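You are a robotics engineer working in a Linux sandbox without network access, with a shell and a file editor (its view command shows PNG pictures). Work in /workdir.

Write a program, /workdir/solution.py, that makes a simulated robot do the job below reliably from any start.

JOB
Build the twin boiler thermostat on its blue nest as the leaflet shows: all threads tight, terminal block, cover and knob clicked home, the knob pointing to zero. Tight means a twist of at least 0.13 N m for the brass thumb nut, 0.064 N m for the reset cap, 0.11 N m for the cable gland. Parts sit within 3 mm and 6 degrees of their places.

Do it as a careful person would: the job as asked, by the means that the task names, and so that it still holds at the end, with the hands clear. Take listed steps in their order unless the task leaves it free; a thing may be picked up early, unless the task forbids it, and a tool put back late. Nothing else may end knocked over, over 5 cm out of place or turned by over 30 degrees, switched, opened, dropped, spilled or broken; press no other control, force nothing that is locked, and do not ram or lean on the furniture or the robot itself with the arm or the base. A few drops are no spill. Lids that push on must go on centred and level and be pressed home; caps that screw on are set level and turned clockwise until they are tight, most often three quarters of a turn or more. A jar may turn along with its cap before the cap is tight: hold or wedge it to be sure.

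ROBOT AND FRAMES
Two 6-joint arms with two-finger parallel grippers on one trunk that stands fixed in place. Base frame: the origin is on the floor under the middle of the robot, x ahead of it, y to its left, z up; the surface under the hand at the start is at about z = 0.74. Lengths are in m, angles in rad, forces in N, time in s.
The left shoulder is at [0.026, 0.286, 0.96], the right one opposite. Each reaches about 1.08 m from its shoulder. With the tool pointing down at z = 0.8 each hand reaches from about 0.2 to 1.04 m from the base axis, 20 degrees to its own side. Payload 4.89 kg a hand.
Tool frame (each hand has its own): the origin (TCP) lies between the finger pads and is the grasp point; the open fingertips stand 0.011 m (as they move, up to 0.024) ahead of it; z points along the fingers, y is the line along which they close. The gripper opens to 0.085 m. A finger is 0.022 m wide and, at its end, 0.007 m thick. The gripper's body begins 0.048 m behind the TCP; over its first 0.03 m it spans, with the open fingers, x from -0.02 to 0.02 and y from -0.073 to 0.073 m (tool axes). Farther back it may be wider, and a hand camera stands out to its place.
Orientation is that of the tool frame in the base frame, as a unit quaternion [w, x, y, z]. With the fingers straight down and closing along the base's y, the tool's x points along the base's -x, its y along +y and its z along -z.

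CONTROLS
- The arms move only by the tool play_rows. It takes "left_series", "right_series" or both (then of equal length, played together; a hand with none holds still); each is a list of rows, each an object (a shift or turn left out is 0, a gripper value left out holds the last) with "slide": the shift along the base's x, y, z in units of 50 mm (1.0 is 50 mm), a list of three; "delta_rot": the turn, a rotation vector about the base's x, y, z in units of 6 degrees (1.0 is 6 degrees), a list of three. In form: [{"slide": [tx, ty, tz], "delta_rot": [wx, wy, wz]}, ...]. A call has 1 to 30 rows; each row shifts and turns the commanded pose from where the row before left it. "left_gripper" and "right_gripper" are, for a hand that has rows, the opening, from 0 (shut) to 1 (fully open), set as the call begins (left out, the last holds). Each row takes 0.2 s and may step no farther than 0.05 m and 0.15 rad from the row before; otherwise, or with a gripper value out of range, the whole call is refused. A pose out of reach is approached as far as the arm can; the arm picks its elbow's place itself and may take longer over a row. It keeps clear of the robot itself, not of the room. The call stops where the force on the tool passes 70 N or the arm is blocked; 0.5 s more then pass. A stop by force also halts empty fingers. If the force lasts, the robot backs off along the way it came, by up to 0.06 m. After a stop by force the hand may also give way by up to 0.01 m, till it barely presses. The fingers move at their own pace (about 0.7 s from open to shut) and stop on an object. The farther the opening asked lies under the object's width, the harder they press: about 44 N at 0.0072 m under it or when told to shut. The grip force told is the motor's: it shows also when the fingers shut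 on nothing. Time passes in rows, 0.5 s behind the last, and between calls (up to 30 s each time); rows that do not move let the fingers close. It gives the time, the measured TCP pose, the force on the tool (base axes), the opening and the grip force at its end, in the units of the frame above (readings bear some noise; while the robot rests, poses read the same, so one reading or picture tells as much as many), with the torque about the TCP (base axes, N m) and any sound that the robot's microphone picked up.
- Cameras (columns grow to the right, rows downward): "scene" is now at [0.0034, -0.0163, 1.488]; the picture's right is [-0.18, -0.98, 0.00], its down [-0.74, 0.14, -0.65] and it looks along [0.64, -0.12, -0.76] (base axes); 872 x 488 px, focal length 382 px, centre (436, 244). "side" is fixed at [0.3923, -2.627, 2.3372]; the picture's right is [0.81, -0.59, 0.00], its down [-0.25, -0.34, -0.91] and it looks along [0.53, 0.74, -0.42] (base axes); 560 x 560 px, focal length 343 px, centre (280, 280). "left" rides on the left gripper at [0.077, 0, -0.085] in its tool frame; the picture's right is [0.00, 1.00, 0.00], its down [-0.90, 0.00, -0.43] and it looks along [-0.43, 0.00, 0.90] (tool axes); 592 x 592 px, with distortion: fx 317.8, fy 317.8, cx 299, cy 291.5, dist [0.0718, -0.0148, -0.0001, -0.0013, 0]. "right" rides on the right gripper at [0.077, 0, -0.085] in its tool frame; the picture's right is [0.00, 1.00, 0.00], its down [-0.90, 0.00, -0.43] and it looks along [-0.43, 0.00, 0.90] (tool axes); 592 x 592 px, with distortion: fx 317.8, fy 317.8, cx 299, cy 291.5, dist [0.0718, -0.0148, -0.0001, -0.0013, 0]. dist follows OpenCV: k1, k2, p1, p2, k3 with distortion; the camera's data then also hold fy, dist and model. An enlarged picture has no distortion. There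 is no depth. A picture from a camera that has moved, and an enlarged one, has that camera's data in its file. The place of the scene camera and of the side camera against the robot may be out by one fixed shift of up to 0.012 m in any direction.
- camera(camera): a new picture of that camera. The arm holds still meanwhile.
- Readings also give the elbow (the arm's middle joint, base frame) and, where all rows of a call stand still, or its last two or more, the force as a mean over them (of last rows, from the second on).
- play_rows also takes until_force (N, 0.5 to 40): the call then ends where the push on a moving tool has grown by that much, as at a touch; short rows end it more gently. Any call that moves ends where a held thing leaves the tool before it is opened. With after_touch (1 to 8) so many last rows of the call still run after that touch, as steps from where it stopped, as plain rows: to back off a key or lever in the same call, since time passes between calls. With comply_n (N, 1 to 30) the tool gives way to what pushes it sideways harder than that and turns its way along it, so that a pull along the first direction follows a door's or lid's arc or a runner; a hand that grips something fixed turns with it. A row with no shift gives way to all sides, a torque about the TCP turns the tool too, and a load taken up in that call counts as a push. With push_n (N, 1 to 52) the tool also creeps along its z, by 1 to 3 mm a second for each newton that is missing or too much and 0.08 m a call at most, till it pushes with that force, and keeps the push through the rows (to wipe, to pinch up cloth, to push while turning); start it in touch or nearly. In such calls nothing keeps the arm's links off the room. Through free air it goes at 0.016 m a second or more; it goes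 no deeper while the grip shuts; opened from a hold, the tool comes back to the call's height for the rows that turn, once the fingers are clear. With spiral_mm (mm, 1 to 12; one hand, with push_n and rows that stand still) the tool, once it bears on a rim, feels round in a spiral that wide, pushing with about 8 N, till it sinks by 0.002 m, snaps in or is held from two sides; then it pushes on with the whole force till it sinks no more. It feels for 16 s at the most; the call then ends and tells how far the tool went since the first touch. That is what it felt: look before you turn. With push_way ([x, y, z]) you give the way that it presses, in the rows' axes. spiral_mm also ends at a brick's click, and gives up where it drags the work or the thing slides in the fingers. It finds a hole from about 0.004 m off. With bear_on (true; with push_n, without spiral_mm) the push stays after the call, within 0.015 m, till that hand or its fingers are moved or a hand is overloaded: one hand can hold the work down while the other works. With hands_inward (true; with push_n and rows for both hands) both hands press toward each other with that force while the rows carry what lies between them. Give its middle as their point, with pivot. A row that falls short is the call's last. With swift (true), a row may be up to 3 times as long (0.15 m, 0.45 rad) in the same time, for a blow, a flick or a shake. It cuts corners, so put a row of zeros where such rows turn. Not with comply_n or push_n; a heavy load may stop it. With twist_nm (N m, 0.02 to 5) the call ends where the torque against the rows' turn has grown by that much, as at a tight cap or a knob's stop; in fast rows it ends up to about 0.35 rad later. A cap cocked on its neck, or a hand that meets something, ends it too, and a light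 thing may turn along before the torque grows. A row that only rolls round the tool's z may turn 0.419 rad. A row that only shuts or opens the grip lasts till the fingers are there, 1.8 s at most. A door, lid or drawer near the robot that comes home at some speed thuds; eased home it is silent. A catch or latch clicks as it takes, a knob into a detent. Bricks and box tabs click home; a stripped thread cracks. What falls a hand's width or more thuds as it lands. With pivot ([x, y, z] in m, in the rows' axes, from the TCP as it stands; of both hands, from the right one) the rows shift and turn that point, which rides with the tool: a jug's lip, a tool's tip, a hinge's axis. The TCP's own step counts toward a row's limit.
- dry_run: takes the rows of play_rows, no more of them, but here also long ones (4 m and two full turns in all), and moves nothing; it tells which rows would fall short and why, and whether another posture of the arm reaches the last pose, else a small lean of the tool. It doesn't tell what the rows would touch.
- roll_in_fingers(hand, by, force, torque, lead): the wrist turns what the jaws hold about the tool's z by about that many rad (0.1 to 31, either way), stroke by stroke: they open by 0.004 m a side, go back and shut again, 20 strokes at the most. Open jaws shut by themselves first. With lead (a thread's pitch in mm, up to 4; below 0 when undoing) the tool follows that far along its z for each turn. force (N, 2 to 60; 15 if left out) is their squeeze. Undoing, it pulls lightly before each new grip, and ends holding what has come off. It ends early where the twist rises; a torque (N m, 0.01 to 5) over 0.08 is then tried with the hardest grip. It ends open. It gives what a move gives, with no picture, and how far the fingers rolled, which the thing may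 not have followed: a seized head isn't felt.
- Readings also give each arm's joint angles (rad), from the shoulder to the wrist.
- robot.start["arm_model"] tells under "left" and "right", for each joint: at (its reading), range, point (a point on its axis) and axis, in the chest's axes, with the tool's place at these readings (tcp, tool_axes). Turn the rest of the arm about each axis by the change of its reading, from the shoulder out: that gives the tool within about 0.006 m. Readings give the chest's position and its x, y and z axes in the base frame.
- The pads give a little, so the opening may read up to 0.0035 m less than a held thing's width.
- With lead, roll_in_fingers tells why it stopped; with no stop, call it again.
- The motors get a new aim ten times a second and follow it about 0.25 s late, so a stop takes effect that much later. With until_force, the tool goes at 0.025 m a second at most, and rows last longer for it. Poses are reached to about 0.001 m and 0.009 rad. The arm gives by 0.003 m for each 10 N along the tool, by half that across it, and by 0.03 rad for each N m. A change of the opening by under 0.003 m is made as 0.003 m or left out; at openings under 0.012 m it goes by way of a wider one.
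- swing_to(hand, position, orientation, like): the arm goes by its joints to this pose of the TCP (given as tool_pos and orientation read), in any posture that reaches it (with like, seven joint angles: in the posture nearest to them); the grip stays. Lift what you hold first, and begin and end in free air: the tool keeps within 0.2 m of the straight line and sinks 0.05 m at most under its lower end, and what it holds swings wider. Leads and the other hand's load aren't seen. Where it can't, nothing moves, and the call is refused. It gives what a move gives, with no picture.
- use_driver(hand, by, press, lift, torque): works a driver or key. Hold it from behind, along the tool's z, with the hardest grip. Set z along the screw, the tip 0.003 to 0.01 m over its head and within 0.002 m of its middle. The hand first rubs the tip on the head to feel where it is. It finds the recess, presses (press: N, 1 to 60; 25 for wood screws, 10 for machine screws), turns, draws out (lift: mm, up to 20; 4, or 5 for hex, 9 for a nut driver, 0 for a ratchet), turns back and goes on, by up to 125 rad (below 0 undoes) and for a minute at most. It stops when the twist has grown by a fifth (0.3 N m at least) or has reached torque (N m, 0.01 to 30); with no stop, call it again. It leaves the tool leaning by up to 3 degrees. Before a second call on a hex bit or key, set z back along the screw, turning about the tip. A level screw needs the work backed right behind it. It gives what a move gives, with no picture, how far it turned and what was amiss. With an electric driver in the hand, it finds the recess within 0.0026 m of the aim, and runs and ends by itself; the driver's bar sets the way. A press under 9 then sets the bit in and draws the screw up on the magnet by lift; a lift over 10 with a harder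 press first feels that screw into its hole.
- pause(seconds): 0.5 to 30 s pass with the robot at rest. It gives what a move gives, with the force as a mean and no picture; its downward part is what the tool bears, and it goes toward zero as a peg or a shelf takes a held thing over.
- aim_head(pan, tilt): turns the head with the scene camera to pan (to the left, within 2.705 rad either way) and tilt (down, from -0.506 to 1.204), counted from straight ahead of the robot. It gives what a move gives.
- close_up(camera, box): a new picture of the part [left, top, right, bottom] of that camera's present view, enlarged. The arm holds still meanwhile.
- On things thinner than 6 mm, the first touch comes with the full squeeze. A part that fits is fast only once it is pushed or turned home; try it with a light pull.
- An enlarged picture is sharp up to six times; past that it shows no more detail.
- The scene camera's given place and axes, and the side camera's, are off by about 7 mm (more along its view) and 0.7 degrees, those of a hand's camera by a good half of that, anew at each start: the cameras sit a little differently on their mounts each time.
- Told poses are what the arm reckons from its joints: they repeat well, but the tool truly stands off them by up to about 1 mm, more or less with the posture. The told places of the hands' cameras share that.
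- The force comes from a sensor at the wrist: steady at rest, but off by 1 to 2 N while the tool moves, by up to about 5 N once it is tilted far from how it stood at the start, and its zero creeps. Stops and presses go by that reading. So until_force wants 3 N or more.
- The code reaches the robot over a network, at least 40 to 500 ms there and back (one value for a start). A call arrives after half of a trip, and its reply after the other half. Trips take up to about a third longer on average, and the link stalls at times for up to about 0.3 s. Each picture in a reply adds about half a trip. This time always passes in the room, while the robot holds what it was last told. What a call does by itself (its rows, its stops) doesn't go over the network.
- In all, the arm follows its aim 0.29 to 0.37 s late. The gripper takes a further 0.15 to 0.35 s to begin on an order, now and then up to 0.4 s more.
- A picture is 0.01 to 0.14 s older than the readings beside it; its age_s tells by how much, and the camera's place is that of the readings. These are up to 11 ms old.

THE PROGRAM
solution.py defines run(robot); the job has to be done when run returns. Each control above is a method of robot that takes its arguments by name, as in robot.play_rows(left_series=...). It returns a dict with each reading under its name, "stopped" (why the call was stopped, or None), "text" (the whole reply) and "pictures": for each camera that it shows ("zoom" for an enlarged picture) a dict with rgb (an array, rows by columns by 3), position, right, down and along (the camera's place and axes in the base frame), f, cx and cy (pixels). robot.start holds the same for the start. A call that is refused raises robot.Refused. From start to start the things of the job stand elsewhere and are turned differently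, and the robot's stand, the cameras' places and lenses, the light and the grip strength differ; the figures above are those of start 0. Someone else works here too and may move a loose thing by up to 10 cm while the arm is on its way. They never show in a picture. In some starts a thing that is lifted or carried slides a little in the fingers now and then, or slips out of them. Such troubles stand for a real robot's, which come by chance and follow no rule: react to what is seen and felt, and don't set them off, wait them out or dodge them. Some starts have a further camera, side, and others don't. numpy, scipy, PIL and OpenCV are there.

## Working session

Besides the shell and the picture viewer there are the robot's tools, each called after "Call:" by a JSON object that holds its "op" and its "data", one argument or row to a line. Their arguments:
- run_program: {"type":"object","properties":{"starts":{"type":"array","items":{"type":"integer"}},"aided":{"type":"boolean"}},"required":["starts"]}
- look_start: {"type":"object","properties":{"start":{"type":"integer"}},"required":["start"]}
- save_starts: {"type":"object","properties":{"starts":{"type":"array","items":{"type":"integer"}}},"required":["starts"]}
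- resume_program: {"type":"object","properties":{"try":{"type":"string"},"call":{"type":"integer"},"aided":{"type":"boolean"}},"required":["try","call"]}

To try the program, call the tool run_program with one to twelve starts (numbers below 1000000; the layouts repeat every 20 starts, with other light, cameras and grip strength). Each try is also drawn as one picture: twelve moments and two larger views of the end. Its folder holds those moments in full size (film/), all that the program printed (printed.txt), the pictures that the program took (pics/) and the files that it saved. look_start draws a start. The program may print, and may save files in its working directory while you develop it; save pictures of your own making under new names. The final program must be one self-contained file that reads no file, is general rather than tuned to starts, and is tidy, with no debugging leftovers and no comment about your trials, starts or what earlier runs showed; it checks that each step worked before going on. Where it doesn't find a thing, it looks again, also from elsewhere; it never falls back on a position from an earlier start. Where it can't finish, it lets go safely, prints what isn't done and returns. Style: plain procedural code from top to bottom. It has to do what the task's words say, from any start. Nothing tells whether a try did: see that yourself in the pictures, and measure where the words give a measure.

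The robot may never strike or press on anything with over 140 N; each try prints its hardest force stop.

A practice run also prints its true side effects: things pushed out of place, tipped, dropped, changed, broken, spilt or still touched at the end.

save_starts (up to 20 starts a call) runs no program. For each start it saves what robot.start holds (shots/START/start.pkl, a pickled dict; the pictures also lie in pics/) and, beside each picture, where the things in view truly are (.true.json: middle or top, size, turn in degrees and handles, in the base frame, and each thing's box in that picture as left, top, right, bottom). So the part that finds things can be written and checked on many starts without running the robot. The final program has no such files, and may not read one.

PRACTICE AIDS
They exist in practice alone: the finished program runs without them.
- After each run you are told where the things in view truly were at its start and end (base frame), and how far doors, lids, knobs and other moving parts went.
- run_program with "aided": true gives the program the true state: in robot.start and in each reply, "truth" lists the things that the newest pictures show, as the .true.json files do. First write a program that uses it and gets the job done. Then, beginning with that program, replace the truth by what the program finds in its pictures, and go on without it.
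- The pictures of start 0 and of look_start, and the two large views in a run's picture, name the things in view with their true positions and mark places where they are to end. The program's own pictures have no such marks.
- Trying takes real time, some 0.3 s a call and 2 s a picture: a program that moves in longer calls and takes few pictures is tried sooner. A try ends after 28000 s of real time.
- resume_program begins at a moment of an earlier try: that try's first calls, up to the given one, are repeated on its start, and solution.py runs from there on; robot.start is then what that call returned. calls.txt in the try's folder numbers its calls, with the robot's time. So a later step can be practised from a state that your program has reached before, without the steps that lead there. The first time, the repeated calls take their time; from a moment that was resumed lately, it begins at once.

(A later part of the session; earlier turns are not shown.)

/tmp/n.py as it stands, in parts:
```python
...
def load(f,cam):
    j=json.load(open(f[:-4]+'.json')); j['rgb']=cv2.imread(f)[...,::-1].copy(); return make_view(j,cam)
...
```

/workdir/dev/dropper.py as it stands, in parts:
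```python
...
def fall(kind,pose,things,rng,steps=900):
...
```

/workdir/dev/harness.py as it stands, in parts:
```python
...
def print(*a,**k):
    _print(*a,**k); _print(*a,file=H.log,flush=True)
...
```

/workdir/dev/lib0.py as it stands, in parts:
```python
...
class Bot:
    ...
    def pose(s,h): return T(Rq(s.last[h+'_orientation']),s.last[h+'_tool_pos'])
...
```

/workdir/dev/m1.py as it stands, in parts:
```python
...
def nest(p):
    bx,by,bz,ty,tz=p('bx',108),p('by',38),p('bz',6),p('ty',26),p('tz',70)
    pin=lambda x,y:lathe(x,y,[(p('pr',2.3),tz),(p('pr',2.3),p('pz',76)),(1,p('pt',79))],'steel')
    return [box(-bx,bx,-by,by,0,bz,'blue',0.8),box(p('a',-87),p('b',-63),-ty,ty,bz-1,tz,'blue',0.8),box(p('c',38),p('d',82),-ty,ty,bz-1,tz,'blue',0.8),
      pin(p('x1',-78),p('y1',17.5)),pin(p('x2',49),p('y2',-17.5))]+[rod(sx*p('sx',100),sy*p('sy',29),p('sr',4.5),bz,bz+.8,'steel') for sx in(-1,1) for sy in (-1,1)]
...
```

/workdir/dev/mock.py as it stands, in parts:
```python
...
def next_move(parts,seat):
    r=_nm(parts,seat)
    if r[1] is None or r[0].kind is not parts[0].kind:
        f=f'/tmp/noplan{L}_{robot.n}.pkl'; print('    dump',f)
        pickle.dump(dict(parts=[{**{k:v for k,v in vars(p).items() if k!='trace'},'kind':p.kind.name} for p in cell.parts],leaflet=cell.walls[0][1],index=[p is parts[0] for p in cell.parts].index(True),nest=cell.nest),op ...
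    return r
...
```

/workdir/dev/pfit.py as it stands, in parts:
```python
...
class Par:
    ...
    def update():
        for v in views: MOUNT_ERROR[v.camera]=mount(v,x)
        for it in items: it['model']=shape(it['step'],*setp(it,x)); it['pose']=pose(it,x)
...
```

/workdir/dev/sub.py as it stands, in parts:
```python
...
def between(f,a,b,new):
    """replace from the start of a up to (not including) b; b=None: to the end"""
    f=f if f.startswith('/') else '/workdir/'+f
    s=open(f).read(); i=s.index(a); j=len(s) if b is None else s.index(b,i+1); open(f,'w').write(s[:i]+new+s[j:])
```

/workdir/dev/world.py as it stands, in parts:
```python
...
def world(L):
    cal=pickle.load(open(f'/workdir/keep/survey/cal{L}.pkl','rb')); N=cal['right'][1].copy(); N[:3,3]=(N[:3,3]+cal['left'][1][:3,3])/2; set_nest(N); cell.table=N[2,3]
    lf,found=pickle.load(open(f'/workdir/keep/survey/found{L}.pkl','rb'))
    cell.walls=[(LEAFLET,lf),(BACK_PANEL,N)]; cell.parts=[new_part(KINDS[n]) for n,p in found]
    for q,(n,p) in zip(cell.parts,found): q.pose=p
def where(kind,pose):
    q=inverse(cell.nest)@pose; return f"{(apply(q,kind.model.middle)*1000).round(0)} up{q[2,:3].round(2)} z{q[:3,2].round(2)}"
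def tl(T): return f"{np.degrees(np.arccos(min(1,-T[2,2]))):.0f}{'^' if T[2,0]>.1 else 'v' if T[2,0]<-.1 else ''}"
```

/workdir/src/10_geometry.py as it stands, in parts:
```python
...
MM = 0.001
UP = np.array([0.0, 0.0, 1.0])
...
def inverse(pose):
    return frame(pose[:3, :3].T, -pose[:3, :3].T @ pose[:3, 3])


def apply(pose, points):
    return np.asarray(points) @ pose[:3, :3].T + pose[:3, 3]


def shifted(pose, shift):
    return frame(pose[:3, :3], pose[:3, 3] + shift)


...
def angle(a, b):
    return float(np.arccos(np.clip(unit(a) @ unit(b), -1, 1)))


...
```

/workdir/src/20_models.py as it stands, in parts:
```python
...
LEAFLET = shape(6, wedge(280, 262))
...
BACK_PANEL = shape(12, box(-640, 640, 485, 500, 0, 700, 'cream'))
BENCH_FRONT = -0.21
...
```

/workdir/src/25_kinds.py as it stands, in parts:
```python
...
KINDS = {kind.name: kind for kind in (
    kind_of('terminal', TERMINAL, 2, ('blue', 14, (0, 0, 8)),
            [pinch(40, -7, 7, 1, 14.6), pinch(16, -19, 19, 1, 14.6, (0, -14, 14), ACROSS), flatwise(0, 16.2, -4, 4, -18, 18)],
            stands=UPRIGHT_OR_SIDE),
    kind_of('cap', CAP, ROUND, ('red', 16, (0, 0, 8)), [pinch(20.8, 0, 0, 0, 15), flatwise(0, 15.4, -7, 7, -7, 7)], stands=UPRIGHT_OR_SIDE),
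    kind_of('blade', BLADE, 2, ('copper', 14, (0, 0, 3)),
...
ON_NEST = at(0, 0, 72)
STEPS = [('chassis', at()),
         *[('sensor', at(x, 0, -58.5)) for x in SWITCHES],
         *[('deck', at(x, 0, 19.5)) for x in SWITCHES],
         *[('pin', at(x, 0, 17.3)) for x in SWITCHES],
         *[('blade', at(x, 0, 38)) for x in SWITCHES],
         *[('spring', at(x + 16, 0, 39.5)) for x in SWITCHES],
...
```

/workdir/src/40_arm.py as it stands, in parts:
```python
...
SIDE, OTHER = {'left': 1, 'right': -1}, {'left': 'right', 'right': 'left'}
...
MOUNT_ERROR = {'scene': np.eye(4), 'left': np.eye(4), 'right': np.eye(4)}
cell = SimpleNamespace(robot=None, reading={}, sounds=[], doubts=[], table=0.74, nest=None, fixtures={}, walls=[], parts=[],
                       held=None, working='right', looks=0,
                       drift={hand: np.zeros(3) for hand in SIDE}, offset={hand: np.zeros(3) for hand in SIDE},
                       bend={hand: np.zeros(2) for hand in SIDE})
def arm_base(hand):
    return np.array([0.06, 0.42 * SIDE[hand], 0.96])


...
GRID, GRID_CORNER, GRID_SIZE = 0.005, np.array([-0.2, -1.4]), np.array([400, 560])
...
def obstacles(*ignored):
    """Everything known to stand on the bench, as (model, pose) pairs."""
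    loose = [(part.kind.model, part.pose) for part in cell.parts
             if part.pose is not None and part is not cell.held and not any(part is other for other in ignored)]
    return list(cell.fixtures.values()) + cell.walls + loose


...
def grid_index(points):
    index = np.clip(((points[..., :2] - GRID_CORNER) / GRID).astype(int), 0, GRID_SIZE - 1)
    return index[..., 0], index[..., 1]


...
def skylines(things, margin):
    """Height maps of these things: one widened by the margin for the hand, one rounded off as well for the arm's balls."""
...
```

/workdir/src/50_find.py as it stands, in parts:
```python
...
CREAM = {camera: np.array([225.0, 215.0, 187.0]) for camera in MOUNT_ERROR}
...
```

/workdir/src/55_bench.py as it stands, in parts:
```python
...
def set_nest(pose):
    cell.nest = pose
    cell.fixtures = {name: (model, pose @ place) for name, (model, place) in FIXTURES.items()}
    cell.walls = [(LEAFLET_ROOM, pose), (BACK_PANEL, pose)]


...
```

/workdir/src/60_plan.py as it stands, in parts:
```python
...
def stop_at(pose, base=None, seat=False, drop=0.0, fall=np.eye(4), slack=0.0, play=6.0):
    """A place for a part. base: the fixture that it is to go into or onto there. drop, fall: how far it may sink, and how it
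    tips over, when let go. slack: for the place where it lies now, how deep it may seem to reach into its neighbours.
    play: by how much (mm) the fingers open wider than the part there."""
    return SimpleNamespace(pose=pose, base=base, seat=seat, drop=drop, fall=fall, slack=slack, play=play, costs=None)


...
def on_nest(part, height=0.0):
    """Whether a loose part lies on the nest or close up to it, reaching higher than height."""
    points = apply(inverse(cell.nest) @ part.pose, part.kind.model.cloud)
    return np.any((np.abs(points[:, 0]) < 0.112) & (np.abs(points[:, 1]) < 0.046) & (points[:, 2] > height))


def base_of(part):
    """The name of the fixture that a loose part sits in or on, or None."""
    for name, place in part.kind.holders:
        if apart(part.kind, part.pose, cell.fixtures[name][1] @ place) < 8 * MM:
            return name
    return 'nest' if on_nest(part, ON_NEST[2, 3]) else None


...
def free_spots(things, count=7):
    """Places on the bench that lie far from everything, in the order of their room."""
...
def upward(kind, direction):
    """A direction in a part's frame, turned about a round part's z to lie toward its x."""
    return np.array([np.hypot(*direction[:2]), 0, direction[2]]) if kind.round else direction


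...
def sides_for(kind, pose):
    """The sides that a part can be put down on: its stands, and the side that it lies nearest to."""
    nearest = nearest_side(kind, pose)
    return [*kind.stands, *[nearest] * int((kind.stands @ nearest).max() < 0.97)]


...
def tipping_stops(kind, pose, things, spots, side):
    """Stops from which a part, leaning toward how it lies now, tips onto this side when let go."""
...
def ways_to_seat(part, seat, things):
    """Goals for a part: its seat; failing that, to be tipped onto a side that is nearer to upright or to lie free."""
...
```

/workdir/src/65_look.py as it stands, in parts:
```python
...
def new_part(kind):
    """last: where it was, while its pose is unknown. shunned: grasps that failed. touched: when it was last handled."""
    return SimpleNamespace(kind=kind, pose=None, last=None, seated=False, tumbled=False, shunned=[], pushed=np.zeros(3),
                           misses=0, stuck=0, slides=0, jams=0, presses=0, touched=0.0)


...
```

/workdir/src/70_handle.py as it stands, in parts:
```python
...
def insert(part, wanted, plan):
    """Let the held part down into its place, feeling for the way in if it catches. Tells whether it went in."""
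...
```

```bash
cd /workdir && tail -120 runs/023_start75/printed.txt | cut -c1-220
```

```text
    [74 t169 r423] -> [-236. -183.   38.] up[-0.02  0.15  0.99]
  [74 t169 r423] chassis [-236. -183.   38.] up[-0.02  0.15  0.99] left w42 z6.5 9>0 way1.0 to SEAT 0s
      insert chassis True h[-0.41] off[ 0.26 -0.42] calls1
  [95 t215 r480] sensor [-38. -80.  11.] up[0.98 0.05 0.21] left w36 z69.2 48>30 way1.0 to rack 9s
  [116 t258 r530] sensor [-270.   80.   44.] up[0. 0. 1.] left w36 z66.1 0>0 way1.0 to SEAT 1s
      insert sensor True h[-0.08] off[ 0.23 -0.27] calls1
  [137 t291 r573] sensor [ 28. 102.  11.] up[0.97 0.03 0.22] left w36 z72.7 34>45 way1.0 to rack 3s
  [158 t333 r626] sensor [-203.   80.   44.] up[-0. -0.  1.] left w36 z67.1 0>0 way1.0 to SEAT 1s
      insert sensor True h[-0.51] off[-0.64  0.36] calls1
  [179 t366 r673] deck [-232.  -24.   16.] up[-0.  0.  1.] left w48 z2.0 0>0 way1.0 to SEAT 2s
      insert deck True h[0.3] off[ 0.37 -0.24] calls1
  [200 t398 r717] deck [ -80. -175.   15.] up[-0.  0.  1.] left w48 z2.0 0>0 way1.0 to SEAT 0s
    [202 t402 r721] TAKE FAILED deck lost
    [202 t402 r721] LOOK FOR deck [ -80. -175.   15.] up[-0.  0.  1.] 
      search deck 1s e0.71 c0.71 [-130. -127.   15.] up[-0. -0.  1.]
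    [210 t417 r736] -> [-130. -127.   16.] up[0. 0. 1.]
  [210 t417 r736] deck [-130. -127.   16.] up[0. 0. 1.] left w48 z2.0 0>0 way1.0 to SEAT 0s
      insert deck True h[0.59] off[ 0.72 -0.48] calls1
  [231 t452 r785] pin [-318.   39.   10.] up[0.   0.01 1.  ] left w12 z15.3 0>0 way1.0 to SEAT 2s
      insert pin True h[-0.31] off[ 0.05 -0.04] calls1
  [252 t482 r821] pin [-308.  -57.   10.] up[-0.  0.  1.] left w12 z15.3 0>0 way1.0 to SEAT 1s
      insert pin True h[0.01] off[0.45 0.31] calls1
  [273 t513 r857] blade [-109.  126.    5.] up[0.01 0.   1.  ] left w17 z2.7 0>0 way1.0 to SEAT 1s
      insert blade True h[0.4] off[ 0.24 -0.03] calls1
  [294 t546 r901] blade [-291.  163.    4.] up[0.01 0.01 1.  ] left w17 z4.7 1>0 way1.0 to SEAT 1s
      insert blade True h[0.27] off[-0.31 -0.2 ] calls1
  [315 t574 r938] spring [ 20. 189.   7.] up[-0.01 -0.    1.  ] left w10 z10.1 14>15 way1.0 to SEAT 1s
      insert spring True h[0.19] off[1.29 0.01] calls1
  [336 t603 r976] spring [ 59. 189.   7.] up[ 0.01 -0.    1.  ] left w10 z10.8 15>15 way1.0 to SEAT 1s
      insert spring True h[0.78] off[ 0.35 -0.34] calls1
  [357 t633 r1016] terminal [337. -51.   8.] up[ 0.01 -0.01  1.  ] right w40 z6.6 1>0 way1.0 to SEAT 1s
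      insert terminal True h[1.13] off[-0.3   0.18] calls1
  [380 t671 r1069] bridge [186.  -3.  21.] up[0.03 0.06 1.  ] left w31 z1.8 4>0 way1.0 to SEAT 4s
      insert bridge True h[6.94, -0.15] off[-0.47  0.12] calls2
  [403 t715 r1125] nut [ 407. -174.    5.] up[-0.01 -0.02  1.  ] left w20 z3.7 2>0 way1.0 to SEAT 0s
      insert nut True h[4.69] off[-0.15 -0.54] calls1
      tighten nut 0.212 calls11
      screw nut True turned 5.99
  [464 t849 r1397] nut [  91. -104.    5.] up[-0.02  0.01  1.  ] left w20 z3.7 1>0 way1.0 to SEAT 0s
      insert nut True h[4.71] off[0.12 0.  ] calls1
      tighten nut 0.200 calls7
      screw nut True turned 6.04
  [521 t971 r1646] cover [320. 134.  29.] up[ 0.  1. -0.] right w71 z35.6 45>45 way1.0 to [450. -90.  88.] up[-1.  0.  0.] 9s
      in hand cover True scores [] pads[-0.21  0.16  0.74] r[-0.05  0.15 -0.11] n746 gap70.7
  [541 t1014 r1705] cover [451. -90.  88.] up[-1.  0.  0.] left w58 z63.1 45>45 way1.0 to [-460.   90.   38.] up[0. 0. 1.] 15s
      in hand cover True scores [] pads[1.56 0.06 2.07] r[-0.08  3.66  0.15] n882 gap58.0
  [561 t1059 r1749] cover [-460.   90.   39.] up[0. 0. 1.] left w58 z51.0 0>0 way1.0 to SEAT 0s
      insert cover True h[0.69] off[0.16 0.18] calls1
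  [583 t1100 r1818] gland [456.  37.  11.] up[ 1.   -0.01 -0.02] right w23 z11.1 46>45 way1.0 to gland ring 6s
      in hand gland True scores [] pads[ 0.37 -0.01 -0.44] r[-0.01  0.4   0.03] n802 gap23.2
  [605 t1141 r1861] gland [ 326. -125.   19.] up[0.01 0.   1.  ] right w23 z11.3 0>0 way1.0 to SEAT 1s
      insert gland True h[4.4] off[0.43 0.56] calls1
      tighten gland 0.190 calls7
      screw gland True turned 2.96
  [646 t1221 r2047] cap [  91. -178.    8.] up[ 0. -0.  1.] left w21 z5.0 0>0 way1.0 to SEAT 1s
      insert cap True h[3.1] off[ 0.08 -0.58] calls1
      tighten cap 0.109 calls5
      screw cap True turned 2.96
  [686 t1300 r2212] bezel [ 255. -129.    3.] up[ 0. -0.  1.] left w44 z1.7 0>0 way1.0 to SEAT 1s
      travel failed left bring 1 calls stopped in row 9 (left hand): the held thing left the tool; the commanded pose is now the measured one
    [696 t1318 r2231] PUT FAILED bezel held
    [696 t1318 r2231] SET ASIDE bezel gap32.5
    [699 t1323 r2235] LOOK FOR bezel [-36.  -0. 191.] up[ 0. -0.  1.] tumbled
      search bezel 1s e0.38 c0.50 [79. 87.  3.] up[ 0.02 -0.11  0.99]
      search bezel anyhow 4s e0.66 c0.50 [-41.  10. 153.] up[-0.09  0.04  1.  ]
    [712 t1364 r2274] -> [-41.  10. 153.] up[-0.09  0.04  1.  ]
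  [712 t1364 r2276] bezel [-41.  10. 153.] up[-0.09  0.04  1.  ] left w44 z1.7 6>0 way1.0 to SEAT 2s
      insert bezel True h[0.29] off[-0.18 -0.16] calls1
  [733 t1398 r2348] knob [319.  24.  10.] up[ 0. -0.  1.] right w28 z10.1 30>60 way1.0 to [330. 130.  15.] up[1. 0. 0.] 13s
  [753 t1442 r2406] knob [329. 128.  14.] up[ 0.99  0.15 -0.01] right w28 z10.8 46>45 way1.0 to [460. 140.  11.] up[0. 0. 1.] 11s
      in hand knob True scores [] pads[-0.11 -0.07  0.59] r[-0.08 -6.2   0.06] n841 gap28.8
  [772 t1482 r2458] knob [460. 139.  11.] up[ 0. -0.  1.] right w28 z10.1 30>60 way1.0 to [330. 130.  15.] up[1. 0. 0.] 10s
  [791 t1520 r2511] knob [330. 128.  14.] up[ 0.99  0.15 -0.01] right w28 z10.8 46>45 way1.0 to [460. 140.  11.] up[0. 0. 1.] 12s
  [810 t1560 r2566] knob [460. 139.  11.] up[ 0. -0.  1.] right w28 z10.1 30>60 way1.0 to [330. 130.  15.] up[1. 0. 0.] 10s
  [829 t1598 r2620] knob [330. 127.  14.] up[ 0.98 -0.18 -0.01] right w28 z10.8 47>45 way1.0 to [460. 140.  11.] up[0. 0. 1.] 11s
  [848 t1636 r2671] knob [460. 138.  11.] up[ 0. -0.  1.] right w28 z10.1 30>60 way1.0 to [330. 130.  15.] up[1. 0. 0.] 10s
  [867 t1672 r2723] knob [330. 132.  15.] up[ 0.98  0.19 -0.01] right w28 z10.8 47>45 way1.0 to [460. 140.  11.] up[0. 0. 1.] 11s
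  [886 t1711 r2777] knob [460. 138.  11.] up[ 0. -0.  1.] right w28 z10.1 30>60 way1.0 to [330. 130.  15.] up[1. 0. 0.] 11s
      in hand knob True scores [] pads[-0.3  -0.18  0.32] r[-0.04 -4.44 -0.57] n802 gap28.8
  [905 t1749 r2830] knob [329. 133.  14.] up[ 0.98 -0.18 -0.01] right w28 z10.8 47>45 way1.0 to [460. 140.  11.] up[0. 0. 1.] 12s
  [924 t1789 r2883] knob [460. 138.  11.] up[0. 0. 1.] right w28 z10.1 30>60 way1.0 to [330. 130.  15.] up[1. 0. 0.] 10s
  [943 t1827 r2939] knob [330. 130.  15.] up[ 0.98  0.17 -0.01] right w28 z10.8 46>45 way1.0 to [460. 140.  11.] up[0. 0. 1.] 13s
    [945 t1842 r2950] TAKE FAILED knob replan
  [945 t1842 r2960] knob [329. 130.  14.] up[1.   0.02 0.  ] right w28 z10.1 60>30 way1.0 to [460. 140.  11.] up[0. 0. 1.] 11s
  [964 t1879 r3012] knob [460. 139.  11.] up[ 0. -0.  1.] right w28 z10.1 30>60 way1.0 to [330. 130.  15.] up[1. 0. 0.] 10s
  [983 t1916 r3061] knob [330. 128.  14.] up[ 0.99  0.15 -0.01] right w28 z10.8 46>45 way1.0 to [460. 140.  11.] up[0. 0. 1.] 11s
      travel failed right bring 1 calls stopped in row 12 (right hand): the held thing left the tool; the commanded pose is now the measured one
    [993 t1942 r3084] PUT FAILED knob held
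    [993 t1942 r3084] SET ASIDE knob gap0.0
    [996 t1948 r3088] LOOK FOR knob [413. 135.  92.] up[ 0.42 -0.44  0.79] tumbled
      search knob 1s None
      search knob anyhow 3s e0.63 c0.56 [271. 202.  14.] up[-0.54 -0.84 -0.01]
    [1002 t1963 r3105] -> [271. 202.  14.] up[-0.61 -0.79 -0.  ]
  [1002 t1963 r3117] knob [271. 202.  14.] up[-0.61 -0.79 -0.  ] right w29 z7.1 61>30 way1.0 to [330. 130.  11.] up[0. 0. 1.] 12s
  [1021 t2007 r3168] knob [330. 128.  11.] up[0. 0. 1.] right w28 z7.4 7>57 way1.0 to [322. 130.  18.] up[0.9  0.   0.44] 10s
    [1030 t2030 r3187] TAKE FAILED knob held
    [1030 t2030 r3187] SET ASIDE knob gap0.0
    [1033 t2035 r3191] LOOK FOR knob [330. 131.  80.] up[-0.   -0.01  1.  ] tumbled
      search knob 1s e0.67 c0.50 [319. 120.  10.] up[0.01 0.01 1.  ]
      search knob anyhow 3s e0.67 c0.50 [319. 120.  10.] up[0.01 0.01 1.  ]
    [1039 t2048 r3205] -> [319. 120.  11.] up[0. 0. 1.]
  [1039 t2048 r3215] knob [319. 120.  11.] up[0. 0. 1.] right w28 z7.4 7>57 way1.0 to [322. 130.  18.] up[0.9  0.   0.44] 9s
  [1060 t2100 r3272] knob [333. 130.  14.] up[ 0.99  0.16 -0.01] right w28 z10.8 46>45 way1.0 to [460. 140.  11.] up[0. 0. 1.] 11s
      in hand knob True scores [] pads[ 0.93 -0.28  0.26] r[-0.16 -1.6  -0.07] n848 gap28.5
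  [1079 t2139 r3323] knob [460. 139.  11.] up[ 0. -0.  1.] right w28 z10.1 30>60 way1.0 to [330. 130.  15.] up[1. 0. 0.] 10s
  [1098 t2177 r3373] knob [329. 128.  14.] up[ 0.99  0.15 -0.01] right w28 z10.8 46>45 way1.0 to [460. 140.  11.] up[0. 0. 1.] 11s
      travel failed right bring 1 calls stopped in row 9 (right hand): the held thing left the tool; the commanded pose is now the measured one
    [1108 t2203 r3395] PUT FAILED knob held
    [1108 t2203 r3395] SET ASIDE knob gap0.0
    [1111 t2208 r3398] LOOK FOR knob [386. 132.  93.] up[ 0.7  -0.48  0.53] tumbled
      search knob 1s e0.55 c0.52 [406. 164.  10.] up[0.01 0.02 1.  ]
      search knob anyhow 3s e0.68 c0.57 [406. 164.  10.] up[ 0.01  0.   -1.  ]
    [1117 t2226 r3416] -> [406. 164.  11.] up[ 0.03  0.   -1.  ]
  [1117 t2226 r3430] knob [406. 164.  11.] up[ 0.03  0.   -1.  ] right w28 z11.5 47>45 way1.0 to [460.  -0.  15.] up[-1.  0.  0.] 14s
    [1119 t2249 r3445] TAKE FAILED knob replan
  [1119 t2249 r3460] knob [405. 161.  10.] up[-0.02  0.   -1.  ] right w28 z11.5 44>45 way1.0 to [460.  -0.  15.] up[-1.  0.  0.] 14s
  [1138 t2290 r3510] knob [459.   0.  15.] up[-1.  0.  0.] right w28 z10.1 60>30 way1.0 to [460. 140.  11.] up[0. 0. 1.] 10s
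    [1140 t2307 r3521] TAKE FAILED knob replan
Not done: knob
[1141 t2311 r3525] end rss 401
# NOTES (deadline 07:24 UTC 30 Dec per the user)
Leaflet steps: 1 nest, 2 chassis, 3 2x bulb sensor, 4 2x deck, 5 2x push pin, 6 2x blade, 7 2x spring, 8 terminal block, 9 bridge,
10 2x thumb nut, 11 cover, 12 gland+reset cap+bezel, 13 knob.
Cream holders (bolted, empty, fixed relative to nest): sensor rack, chassis rest, bridge rest, pin holder, spring holder, gland holder.
Parts scattered; cover on its side, sensors lie (tilt 77), gland lies; chassis/bridge often tilted on things; parts may be under rack / between towers. Layout 12: bench turned ~40 deg.
shots/N: start pickles+truth (truth list capped at 16 things in view; 1 mm / 1 deg rounding). dev/topview.py -> view/top*.jpg
Machine: 2 cores, 3 GB, no compiler, no torch.
## Leaflet orientation (seen from robot, nest label at front): narrow tower left(+y), wide tower right. Chassis terminal end over wide tower, deck pins at back row.
Decks: brass contacts to front, green post at right (both). Terminal: side holes face right/outward. Bridge: brass spindle left, red pin right.
Cover: label front, bezel boss left, reset middle, gland right. Knob pointer -> left (to the '0').
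Program runs on this machine (cwd runs/NNN_startS), may import /workdir/dev while developing. close_up ~1 s real. dev/sheet.py RUN cols size ids -> view/s.jpg
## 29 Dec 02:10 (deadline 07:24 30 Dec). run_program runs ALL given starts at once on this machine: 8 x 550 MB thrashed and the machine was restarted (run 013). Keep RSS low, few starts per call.
dev/mockall.sh P seed layouts (kinematic mock), dev/noplan.py (why no plan), dev/world.py. Harness rewritten (wrap()), dev/build.sh none = full dev build, dev/surv.py = survey only.
## 29 Dec 02:30: bezel colour ignored; dev/stock.py DUMP redoes take_stock -> keep/survey/stateL.pkl (10,11,13,14,17,18,19 all 20 parts found); mock ok on all. Next: real runs (build none), starts 40+
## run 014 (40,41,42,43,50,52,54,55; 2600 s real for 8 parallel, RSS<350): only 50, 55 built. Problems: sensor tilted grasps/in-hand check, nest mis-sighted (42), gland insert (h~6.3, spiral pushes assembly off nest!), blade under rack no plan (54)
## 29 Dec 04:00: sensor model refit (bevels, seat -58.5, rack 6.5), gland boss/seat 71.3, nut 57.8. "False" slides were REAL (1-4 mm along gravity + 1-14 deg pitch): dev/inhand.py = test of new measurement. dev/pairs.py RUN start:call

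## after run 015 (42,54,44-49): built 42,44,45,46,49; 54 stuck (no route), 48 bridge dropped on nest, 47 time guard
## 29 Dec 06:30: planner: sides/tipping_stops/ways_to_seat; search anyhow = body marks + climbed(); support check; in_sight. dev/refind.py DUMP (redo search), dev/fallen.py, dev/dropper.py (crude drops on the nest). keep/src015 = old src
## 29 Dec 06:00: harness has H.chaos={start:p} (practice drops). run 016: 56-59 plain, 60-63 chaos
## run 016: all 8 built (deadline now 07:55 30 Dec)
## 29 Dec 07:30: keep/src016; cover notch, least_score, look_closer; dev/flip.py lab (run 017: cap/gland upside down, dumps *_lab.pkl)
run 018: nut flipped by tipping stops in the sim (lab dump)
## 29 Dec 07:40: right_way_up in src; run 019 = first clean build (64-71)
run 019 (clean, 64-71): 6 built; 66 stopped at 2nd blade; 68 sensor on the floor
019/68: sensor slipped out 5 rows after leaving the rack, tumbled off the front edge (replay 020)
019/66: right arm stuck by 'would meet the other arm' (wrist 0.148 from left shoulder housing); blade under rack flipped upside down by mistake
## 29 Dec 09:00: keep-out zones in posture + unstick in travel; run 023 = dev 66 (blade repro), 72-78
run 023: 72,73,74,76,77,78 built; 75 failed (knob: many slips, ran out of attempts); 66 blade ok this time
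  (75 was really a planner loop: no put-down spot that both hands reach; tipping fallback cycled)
```

```bash
cd /workdir && mkdir -p keep/src023 && cp src/*.py keep/src023/ && cat dev/sub.py && cat dev/world.py && cat dev/mock.py | head -70
```

```text
def sub(f,a,b,n=1):
    f=f if f.startswith('/') else '/workdir/'+f
    s=open(f).read(); assert a in s,(f,a); open(f,'w').write(s.replace(a,b) if n==0 else s.replace(a,b,n))
def between(f,a,b,new):
    """replace from the start of a up to (not including) b; b=None: to the end"""
    f=f if f.startswith('/') else '/workdir/'+f
    s=open(f).read(); i=s.index(a); j=len(s) if b is None else s.index(b,i+1); open(f,'w').write(s[:i]+new+s[j:])
exec(open('/workdir/dev/env.py').read())
def world(L):
    cal=pickle.load(open(f'/workdir/keep/survey/cal{L}.pkl','rb')); N=cal['right'][1].copy(); N[:3,3]=(N[:3,3]+cal['left'][1][:3,3])/2; set_nest(N); cell.table=N[2,3]
    lf,found=pickle.load(open(f'/workdir/keep/survey/found{L}.pkl','rb'))
    cell.walls=[(LEAFLET,lf),(BACK_PANEL,N)]; cell.parts=[new_part(KINDS[n]) for n,p in found]
    for q,(n,p) in zip(cell.parts,found): q.pose=p
def where(kind,pose):
    q=inverse(cell.nest)@pose; return f"{(apply(q,kind.model.middle)*1000).round(0)} up{q[2,:3].round(2)} z{q[:3,2].round(2)}"
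def tl(T): return f"{np.degrees(np.arccos(min(1,-T[2,2]))):.0f}{'^' if T[2,0]>.1 else 'v' if T[2,0]<-.1 else ''}"
"""logic smoke test: kinematic fake robot, vision stubbed, random failures"""
exec(open('/workdir/dev/env.py').read())
import random,collections
L=int(sys.argv[1]); P=float(sys.argv[2]); random.seed(int(sys.argv[3]) if len(sys.argv)>3 else 0)
bad=lambda k=1:random.random()<P*k
class R:
    class Refused(Exception): pass
    def __init__(s):
        s.start=pickle.load(open(f'/workdir/shots/{L}/start.pkl','rb')); s.t=0; s.n=0; s.turned=0
        s.T={h:frame(Rotation.from_quat(np.roll(s.start[h+'_orientation'],-1)).as_matrix(),s.start[h+'_tool_pos']) for h in SIDE}; s.gap={h:.085 for h in SIDE}
    def rep(s,stopped=None,tq=0,**k):
        s.n+=1; r=dict(stopped=stopped,t=s.t,pictures={},**k)
        for h in SIDE: r.update({h+'_tool_pos':s.T[h][:3,3].tolist(),h+'_orientation':np.roll(Rotation.from_matrix(s.T[h][:3,:3]).as_quat(),1).tolist(),h+'_finger_gap':s.gap[h],h+'_ft_force':[0,0,0],h+'_wrist_torque':[0,0,tq]})
        return r
    def play_rows(s,**a):
        h='left' if 'left_series' in a else 'right'; rows=a[h+'_series']; assert 1<=len(rows)<=30; st=None; s.t+=.7+.2*len(rows); json.dumps(a)
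        if h+'_gripper' in a:
            g=a[h+'_gripper']*.085; p=cell.held or s.part
            s.gap[h]=g if p is None or g>p.width*MM else 0 if s.gap[h]==0 or bad(.3) and not cell.held else p.width*MM
        for r in rows:
            d=np.array(r['slide'])*.05; w=np.radians(6*np.array(r['delta_rot'])); roll=np.linalg.norm(np.cross(w,s.T[h][:3,2]))<1e-3 and np.linalg.norm(d)<1e-6
            assert np.linalg.norm(d)<=.05 and np.linalg.norm(w)<=(.419 if roll else .15),(d,w)
            s.T[h]=frame(turn(w)@s.T[h][:3,:3],s.T[h][:3,3]+d)
            if 'twist_nm' in a:
                s.turned+=np.linalg.norm(w)
                if s.turned>THREADS[cell.held.kind.name][0]*6.28 or bad(.02): st='twist'; break
        if cell.held is None: s.turned=0
        if 'until_force' in a and sys._getframe(5).f_code.co_name in('insert','press_on'):
            s.T[h][2,3]+=.007+(.008 if bad(2) else 0); st='force'
        elif 'until_force' in a and bad(.2): st='force'
        if cell.held and 'until_force' not in a and len(rows)>4 and 'twist_nm' not in a and bad(.1): s.gap[h]=0; st='left the tool'; print('   DROP')
        if 'spiral_mm' in a and bad(5): s.T[h][2,3]-=.008
        return s.rep(st,.2 if cell.held and s.gap[h]<(cell.held.width+1)*MM and (s.turned>THREADS.get(cell.held.kind.name,(99,))[0]*6.28 or bad(.1)) else 0,**({'heard':'snap'} if 'push_n' in a and not bad(4) else {}))
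    def roll_in_fingers(s,**a): json.dumps(a); assert abs(a['by'])<=31; print('   undo',a); s.turned=0; return s.rep()
    def close_up(s,camera,box):
        s.t+=.3; E=s.T[camera]@CAMERA_MOUNT; json.dumps(box); assert min(box)>=0 and max(box)<=592
        r=s.rep(); r['pictures']={'zoom':dict(rgb=np.zeros((8,8,3),np.uint8),position=E[:3,3],right=E[:3,0],down=E[:3,1],along=E[:3,2],f=600,cx=4,cy=4)}; return r
robot=R(); robot.part=None
if os.path.exists(f'/workdir/keep/survey/state{L}.pkl'):
    _d=pickle.load(open(f'/workdir/keep/survey/state{L}.pkl','rb')); lf,found,N=_d['leaflet'],_d['parts'],_d['nest']; cal={h:(0,N) for h in SIDE}
else: cal=pickle.load(open(f'/workdir/keep/survey/cal{L}.pkl','rb')); lf,found=pickle.load(open(f'/workdir/keep/survey/found{L}.pkl','rb'))
calibrate=lambda h,v:(print('cal',h,len(v)) or cal[h][1],np.zeros(2),.7); balance=lambda h,v:0; find_leaflet=lambda v:lf; find_nest=lambda v:cal['right'][1]
fit_pose_real=fit_pose
def refit(kind,pose,views,*a): return pose,(.2 if bad(.5) else .8)
colour_score=lambda *a:1; in_sight=lambda *a:not bad(); traced=lambda *a:None; nudged=lambda p,v:p.pose; views_of=lambda *a:[]
def look_in_hand(p):
    if bad(): p.in_hand=at(z=2.5)@p.in_hand
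    return holding(p) and not bad(.3)
_fg=fit_group
def fit_group(things,*a): return _fg(things,*a) if not cell.parts else (np.eye(4),.8)
def search(kind,views,low,high,known,anyhow=False):
    assert len(views)>=2,len(views)
    for n,p in found:
        if n==kind.name and overlap(kind.model,p,known)<.003 and not any(np.allclose(p[:2,3],q[:2,3],atol=.003) for m,q in known if m is kind.model):
            return SimpleNamespace(pose=p,edges=.7,score=1) if not bad() else None
_take=take
def take(part,plan):
    robot.part=part; r=_take(part,plan); print(f'[{robot.n} t{robot.t:.0f} r{time.time()-t0:.0f}]',part.kind.name,plan.hand,'->',plan.target.base,'ok' if r else 'TAKE FAILED',flush=True); return r
for _n in('push_clear','set_aside','look_for','press_on','move_away','pictures_around','bench_pictures'):
    def _w(f,n):
        def g(*a): r=f(*a); print('   ',n,a[0].kind.name if a and hasattr(a[0],'kind') else '',len(r) if isinstance(r,list) else ''); return r
        return g
    globals()[_n]=_w(globals()[_n],_n)
_rt=route
def route(*a):
    r=_rt(*a)
    if r is None: print('    noroute',a[0],posture(a[0],np.array(a[1:3]))[0].round(2).tolist())
    return r
_nm=next_move
def next_move(parts,seat):
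```

```bash
cd /workdir && export OMP_NUM_THREADS=1 OPENBLAS_NUM_THREADS=1 && python3 - <<'E'
import sys; sys.path.insert(0,'dev')
from sub import *
between('src/60_plan.py','def free_spots','def on_bench','''def free_spots(things):
    """Places on the bench that lie far from everything, in the order of their room; then two that both hands reach."""
    x, y = np.meshgrid(np.arange(-0.46, 0.461, 0.01), np.arange(-0.13, 0.221, 0.01))
    places = apply(cell.nest, np.column_stack([x.ravel(), y.ravel(), 0 * x.ravel()]))
    heights = skylines(things, 0)[0]
    room = cv2.distanceTransform(np.uint8(heights < cell.table + MM), cv2.DIST_L2, 5)[grid_index(places)] * GRID
    room, spots = np.minimum(room, y.ravel() - BENCH_FRONT) - 0.05 * np.abs(x.ravel()), []
    farther = np.max([np.linalg.norm((places - arm_base(hand))[:, :2], axis=1) for hand in SIDE], axis=0)
    for count, merit in ((6, room.copy()), (2, room - np.maximum(farther - 0.82, 0))):
        for _ in range(count):
            spots.append(places[merit.argmax()])
            merit[np.linalg.norm(places - spots[-1], axis=1) < 0.13] = -1
    return spots


''')
between('src/60_plan.py','def ways_to_seat','def ways_aside','''def ways_to_seat(part, seat, things):
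    """Goals for a part: its seat; failing that, to be tipped onto a side that is no farther from upright, or to lie free."""
    yield [stop_at(seat, 'nest', True)]
    now = upward(part.kind, part.pose[2, :3])
    for side in sorted(sides_for(part.kind, part.pose), key=lambda up: -up[2]):
        if angle(side, now) > 0.15 and (side[2] > now[2] - 0.3 or part.stuck) or on_nest(part):
            yield tipping_stops(part.kind, part.pose, things, free_spots(things), side)


''')
E
cat > dev/ck.py <<'E'
exec(open('/workdir/dev/world.py').read())
def load_ck(f):
    st,m,c,n=pickle.load(open(f,'rb')); MOUNT_ERROR.update(m); CREAM.update(c); lf=st.pop('leaflet'); parts=st.pop('parts'); vars(cell).update(st); set_nest(cell.nest)
    cell.walls=[(LEAFLET,lf),(BACK_PANEL,cell.nest)]; cell.parts=[SimpleNamespace(**{**vars(new_part(None)),**p,'kind':KINDS[p['kind']]}) for p in parts]
def play_out(verbose=True,limit=8):
    """plan the current step to its end, moving the parts as planned"""
    name,seat=STEPS[sum(p.seated for p in cell.parts)]; seat=cell.nest@ON_NEST@seat; out=[]
    for i in range(limit):
        parts=sorted([p for p in cell.parts if p.kind.name==name and not p.seated and p.pose is not None],key=lambda p:(base_of(p) is None,-p.touched))
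        t=time.time(); part,m=next_move(parts,seat)
        if m is None:
            out.append('NONE')
            if verbose: print('   none',where(parts[0].kind,parts[0].pose))
            if parts[0].stuck>=2: return out
            parts[0].stuck+=1; continue
        if verbose: print('  ',part.kind.name,where(part.kind,part.pose),m.hand,f'w{m.width:.0f}',tl(m.take),'->','SEAT' if m.target.seat else m.target.base or where(part.kind,m.target.pose),f'{time.time()-t:.0f}s')
        out.append(m.hand[0]+':'+('SEAT' if m.target.seat else m.target.base or 'bench')); cell.working=m.hand; part.stuck=0; part.touched+=1
        part.pose=m.target.fall@shifted(m.wanted,-m.target.drop*UP)
        if m.target.seat: part.seated=True; return out
    return out
if __name__=='__main__' and len(sys.argv)>1 and sys.argv[1].endswith('.pkl'):
    for f in sys.argv[1:]:
        load_ck(f); print(f,'nest',cell.nest[:3,3]); print([ (apply(inverse(cell.nest),s)[:2]*1000).round().tolist() for s in free_spots(obstacles())]); play_out()
E
python3 dev/ck.py keep/ck/75_1398.20.pkl keep/ck/75_1442.40.pkl keep/ck/75_1481.70.pkl keep/ck/75_1963.10.pkl keep/ck/75_2225.60.pkl keep/ck/75_971.10.pkl
```

```text
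keep/ck/75_1398.20.pkl nest [0.77 0.1  0.74]
[[460.0, 220.0], [-460.0, 220.0], [210.0, 130.0], [340.0, 170.0], [460.0, -30.0], [-330.0, 220.0], [140.0, -120.0], [-100.0, -130.0]]
   knob [319.  24.  10.] up[ 0. -0.  1.] z[ 0. -0.  1.] right w28 0 -> [ 140. -120.   11.] up[0. 0. 1.] z[0. 0. 1.] 7s
   knob [ 140. -120.   11.] up[ 0. -0.  1.] z[-0. -0.  1.] left w28 0 -> SEAT 0s
keep/ck/75_1442.40.pkl nest [0.77 0.1  0.74]
[[-460.0, 220.0], [460.0, 10.0], [460.0, 220.0], [180.0, 140.0], [-330.0, 220.0], [0.0, 150.0], [140.0, -120.0], [-100.0, -130.0]]
   knob [329. 128.  14.] up[ 0.99  0.15 -0.01] z[ 1.   -0.01 -0.01] right w28 46^ -> [-100. -130.   11.] up[0. 0. 1.] z[0. 0. 1.] 6s
   knob [-100. -130.   11.] up[-0. -0.  1.] z[-0. -0.  1.] left w28 0 -> SEAT 0s
keep/ck/75_1481.70.pkl nest [0.77 0.1  0.74]
[[-460.0, 220.0], [300.0, 120.0], [460.0, -20.0], [-330.0, 220.0], [170.0, 140.0], [0.0, 150.0], [140.0, -120.0], [-100.0, -130.0]]
   knob [460. 139.  11.] up[ 0. -0.  1.] z[0. 0. 1.] right w28 7v -> [ 140. -120.   11.] up[0. 0. 1.] z[0. 0. 1.] 6s
   knob [ 140. -120.   11.] up[-0. -0.  1.] z[-0.  0.  1.] left w28 0 -> SEAT 0s
keep/ck/75_1963.10.pkl nest [0.77 0.1  0.74]
[[460.0, 80.0], [-460.0, 220.0], [460.0, 220.0], [-330.0, 220.0], [0.0, 150.0], [460.0, -60.0], [140.0, -120.0], [-100.0, -130.0]]
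   knob [271. 202.  14.] up[-0.61 -0.79 -0.  ] z[ 0.99 -0.14 -0.  ] right w29 61^ -> [-100. -130.   11.] up[0. 0. 1.] z[0. 0. 1.] 7s
   knob [-100. -130.   11.] up[0. 0. 1.] z[-0.  0.  1.] left w28 0 -> SEAT 0s
keep/ck/75_2225.60.pkl nest [0.77 0.1  0.74]
[[-460.0, 220.0], [460.0, 0.0], [220.0, 120.0], [-330.0, 220.0], [0.0, 150.0], [340.0, 60.0], [140.0, -120.0], [-100.0, -130.0]]
   knob [406. 164.  11.] up[ 0.03  0.   -1.  ] z[ 0.    0.03 -1.  ] right w28 47v -> [460.  -0.  15.] up[-1.  0.  0.] z[ 1. -0.  0.] 8s
   knob [460.   0.  15.] up[-1. -0.  0.] z[1. 0. 0.] right w28 60^ -> [-100. -130.   11.] up[0. 0. 1.] z[0. 0. 1.] 6s
   knob [-100. -130.   11.] up[-0.  0.  1.] z[ 0. -0.  1.] left w28 0 -> SEAT 0s
keep/ck/75_971.10.pkl nest [0.77 0.1  0.74]
[[-460.0, 220.0], [-330.0, 220.0], [0.0, 150.0], [130.0, 160.0], [450.0, -90.0], [-460.0, 90.0], [160.0, -120.0], [-100.0, -130.0]]
   cover [320. 134.  29.] up[ 0.  1. -0.] z[ 0.33 -0.94 -0.  ] right w71 30^ -> [450. -90.  88.] up[1. 0. 0.] z[ 1. -0.  0.] 6s
   cover [450. -90.  88.] up[1. 0. 0.] z[ 1. -0.  0.] right w58 45^ -> [450. -90.  38.] up[0. 0. 1.] z[0. 0. 1.] 6s
   cover [450. -90.  39.] up[0. 0. 1.] z[ 0. -0.  1.] right w58 0 -> SEAT 0s
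```

```bash
cd /workdir && grep -n -A22 "terminal" runs/023_start76/printed.txt | cut -c1-200 | head -60; ls runs/023_start76/vw | grep -E "terminal|stock"
```

```text
39:  [380 t707 r1139] terminal [283. 163.   8.] up[ 0.01 -0.01  1.  ] right w16 z6.9 7>7 way1.0 to [420.  30.   8.] up[0. 0. 1.] 10s
40:      in hand terminal True scores [] pads[ 0.17 -0.01  1.09] r[-0.03 -0.16 -0.03] n713 gap16.0
41:  [399 t743 r1171] terminal [421.  30.   8.] up[-0.  0.  1.] right w40 z6.6 0>0 way1.0 to SEAT 0s
42:    [408 t758 r1183] TAKE FAILED terminal held
43:    [408 t758 r1183] SET ASIDE terminal gap0.0
44:    [411 t763 r1186] LOOK FOR terminal [422.  31.  77.] up[-0.  0.  1.] tumbled
45:      search terminal 1s e0.75 c0.68 [421.  31.   8.] up[-0.02  0.    1.  ]
46:      search terminal anyhow 2s e0.72 c0.85 [421.  31.   7.] up[-0.02 -0.   -1.  ]
47-    [417 t778 r1201] -> [421.  31.   8.] up[ 0.  0. -1.]
48:  [417 t778 r1210] terminal [421.  31.   8.] up[ 0.  0. -1.] right w40 z5.5 45>45 way1.0 to [-10. 140.   8.] up[1. 0. 0.] 9s
49:  [436 t826 r1262] terminal [-11. 140.   8.] up[-1.  0. -0.] left w40 z10.1 45>45 way1.0 to [-230.  -30.    8.] up[0. 0. 1.] 9s
50:    [439 t846 r1277] TAKE FAILED terminal replan
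51:  [439 t846 r1285] terminal [-11. 140.   8.] up[-1.  0.  0.] right w40 z10.1 45>45 way1.0 to [420.  30.   8.] up[0. 0. 1.] 9s
52:  [459 t893 r1331] terminal [419.  29.   8.] up[-0.  0.  1.] right w40 z6.6 0>0 way1.0 to SEAT 0s
53:      insert terminal True h[1.07] off[-0.2   0.01] calls1
54:    [480 t925 r1378] PRESS ON terminal
55-  [485 t935 r1412] bridge [  7. -79.  23.] up[0.   0.39 0.92] right w54 z14.5 7>30 way1.0 to [420.  30.  18.] up[0. 0. 1.] 13s
56-  [504 t980 r1459] bridge [420.  30.  19.] up[ 0. -0.  1.] right w31 z2.8 0>0 way1.0 to SEAT 1s
57-      insert bridge True h[0.68] off[-0.12  0.08] calls1
58-  [525 t1014 r1505] nut [101. 120.   5.] up[ 0.05 -0.03  1.  ] right w20 z3.7 4>0 way1.0 to SEAT 0s
59-      insert nut True h[5.28] off[-0.2  -0.11] calls1
60-      tighten nut 0.022 calls12
61-      tighten nut 0.199 calls8
62-      screw nut True turned 5.90
63-  [595 t1157 r1807] nut [437. 122.   5.] up[-0. -0.  1.] right w20 z2.2 0>0 way1.0 to SEAT 0s
64-      insert nut True h[4.99] off[-0.19  0.28] calls1
65-      tighten nut 0.222 calls6
66-      screw nut True turned 6.02
67-  [651 t1280 r2079] cover [295.  15.  29.] up[-0.  1. -0.] right w71 z35.6 45>45 way1.0 to [370.  50.  88.] up[1. 0. 0.] 10s
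68-  [670 t1321 r2130] cover [371.  51.  88.] up[1. 0. 0.] right w58 z63.1 45>45 way1.0 to [370.  50.  38.] up[0. 0. 1.] 9s
69-      in hand cover True scores [] pads[-0.15 -0.09  0.37] r[-0.05  0.16  0.  ] n771 gap58.1
70-  [689 t1363 r2178] cover [370.  50.  39.] up[-0.  0.  1.] right w58 z51.0 0>0 way1.0 to SEAT 0s
71-    [698 t1382 r2196] TAKE FAILED cover held
72-    [698 t1382 r2196] SET ASIDE cover gap47.3
73-    [701 t1387 r2201] LOOK FOR cover [371.  50. 108.] up[-0.  0.  1.] tumbled
74-      search cover 3s e0.62 c0.96 [375.  42.  39.] up[ 0. -0.  1.]
75-      search cover anyhow 7s e0.62 c0.96 [375.  42.  39.] up[ 0. -0.  1.]
76-    [707 t1400 r2225] -> [375.  42.  38.] up[ 0. -0.  1.]
0053_0060_stock.pkl
0212_0202_stock.pkl
0382_0341_terminal.pkl
0385_0342_terminal.pkl
0385_0343_terminal.pkl
0388_0344_terminal.pkl
0399_0355_terminal.pkl
0401_0356_terminal.pkl
0404_0357_terminal.pkl
0404_0358_terminal.pkl
0407_0359_terminal.pkl
0417_0359_stock.pkl
0419_0362_terminal.pkl
0419_0363_terminal.pkl
0422_0364_terminal.pkl
0422_0365_terminal.pkl
0425_0366_terminal.pkl
0436_0377_terminal.pkl
0436_0378_terminal.pkl
0439_0379_terminal.pkl
0439_0380_terminal.pkl
0439_0381_terminal.pkl
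0442_0382_terminal.pkl
0442_0383_terminal.pkl
0445_0384_terminal.pkl
0445_0385_terminal.pkl
0448_0386_terminal.pkl
0459_0397_terminal.pkl
0459_0398_terminal.pkl
0461_0399_terminal.pkl
0461_0400_terminal.pkl
0464_0401_terminal.pkl
0464_0402_terminal.pkl
0467_0403_terminal.pkl
0485_0416_terminal.pkl
0707_0536_stock.pkl
0746_0561_stock.pkl
```

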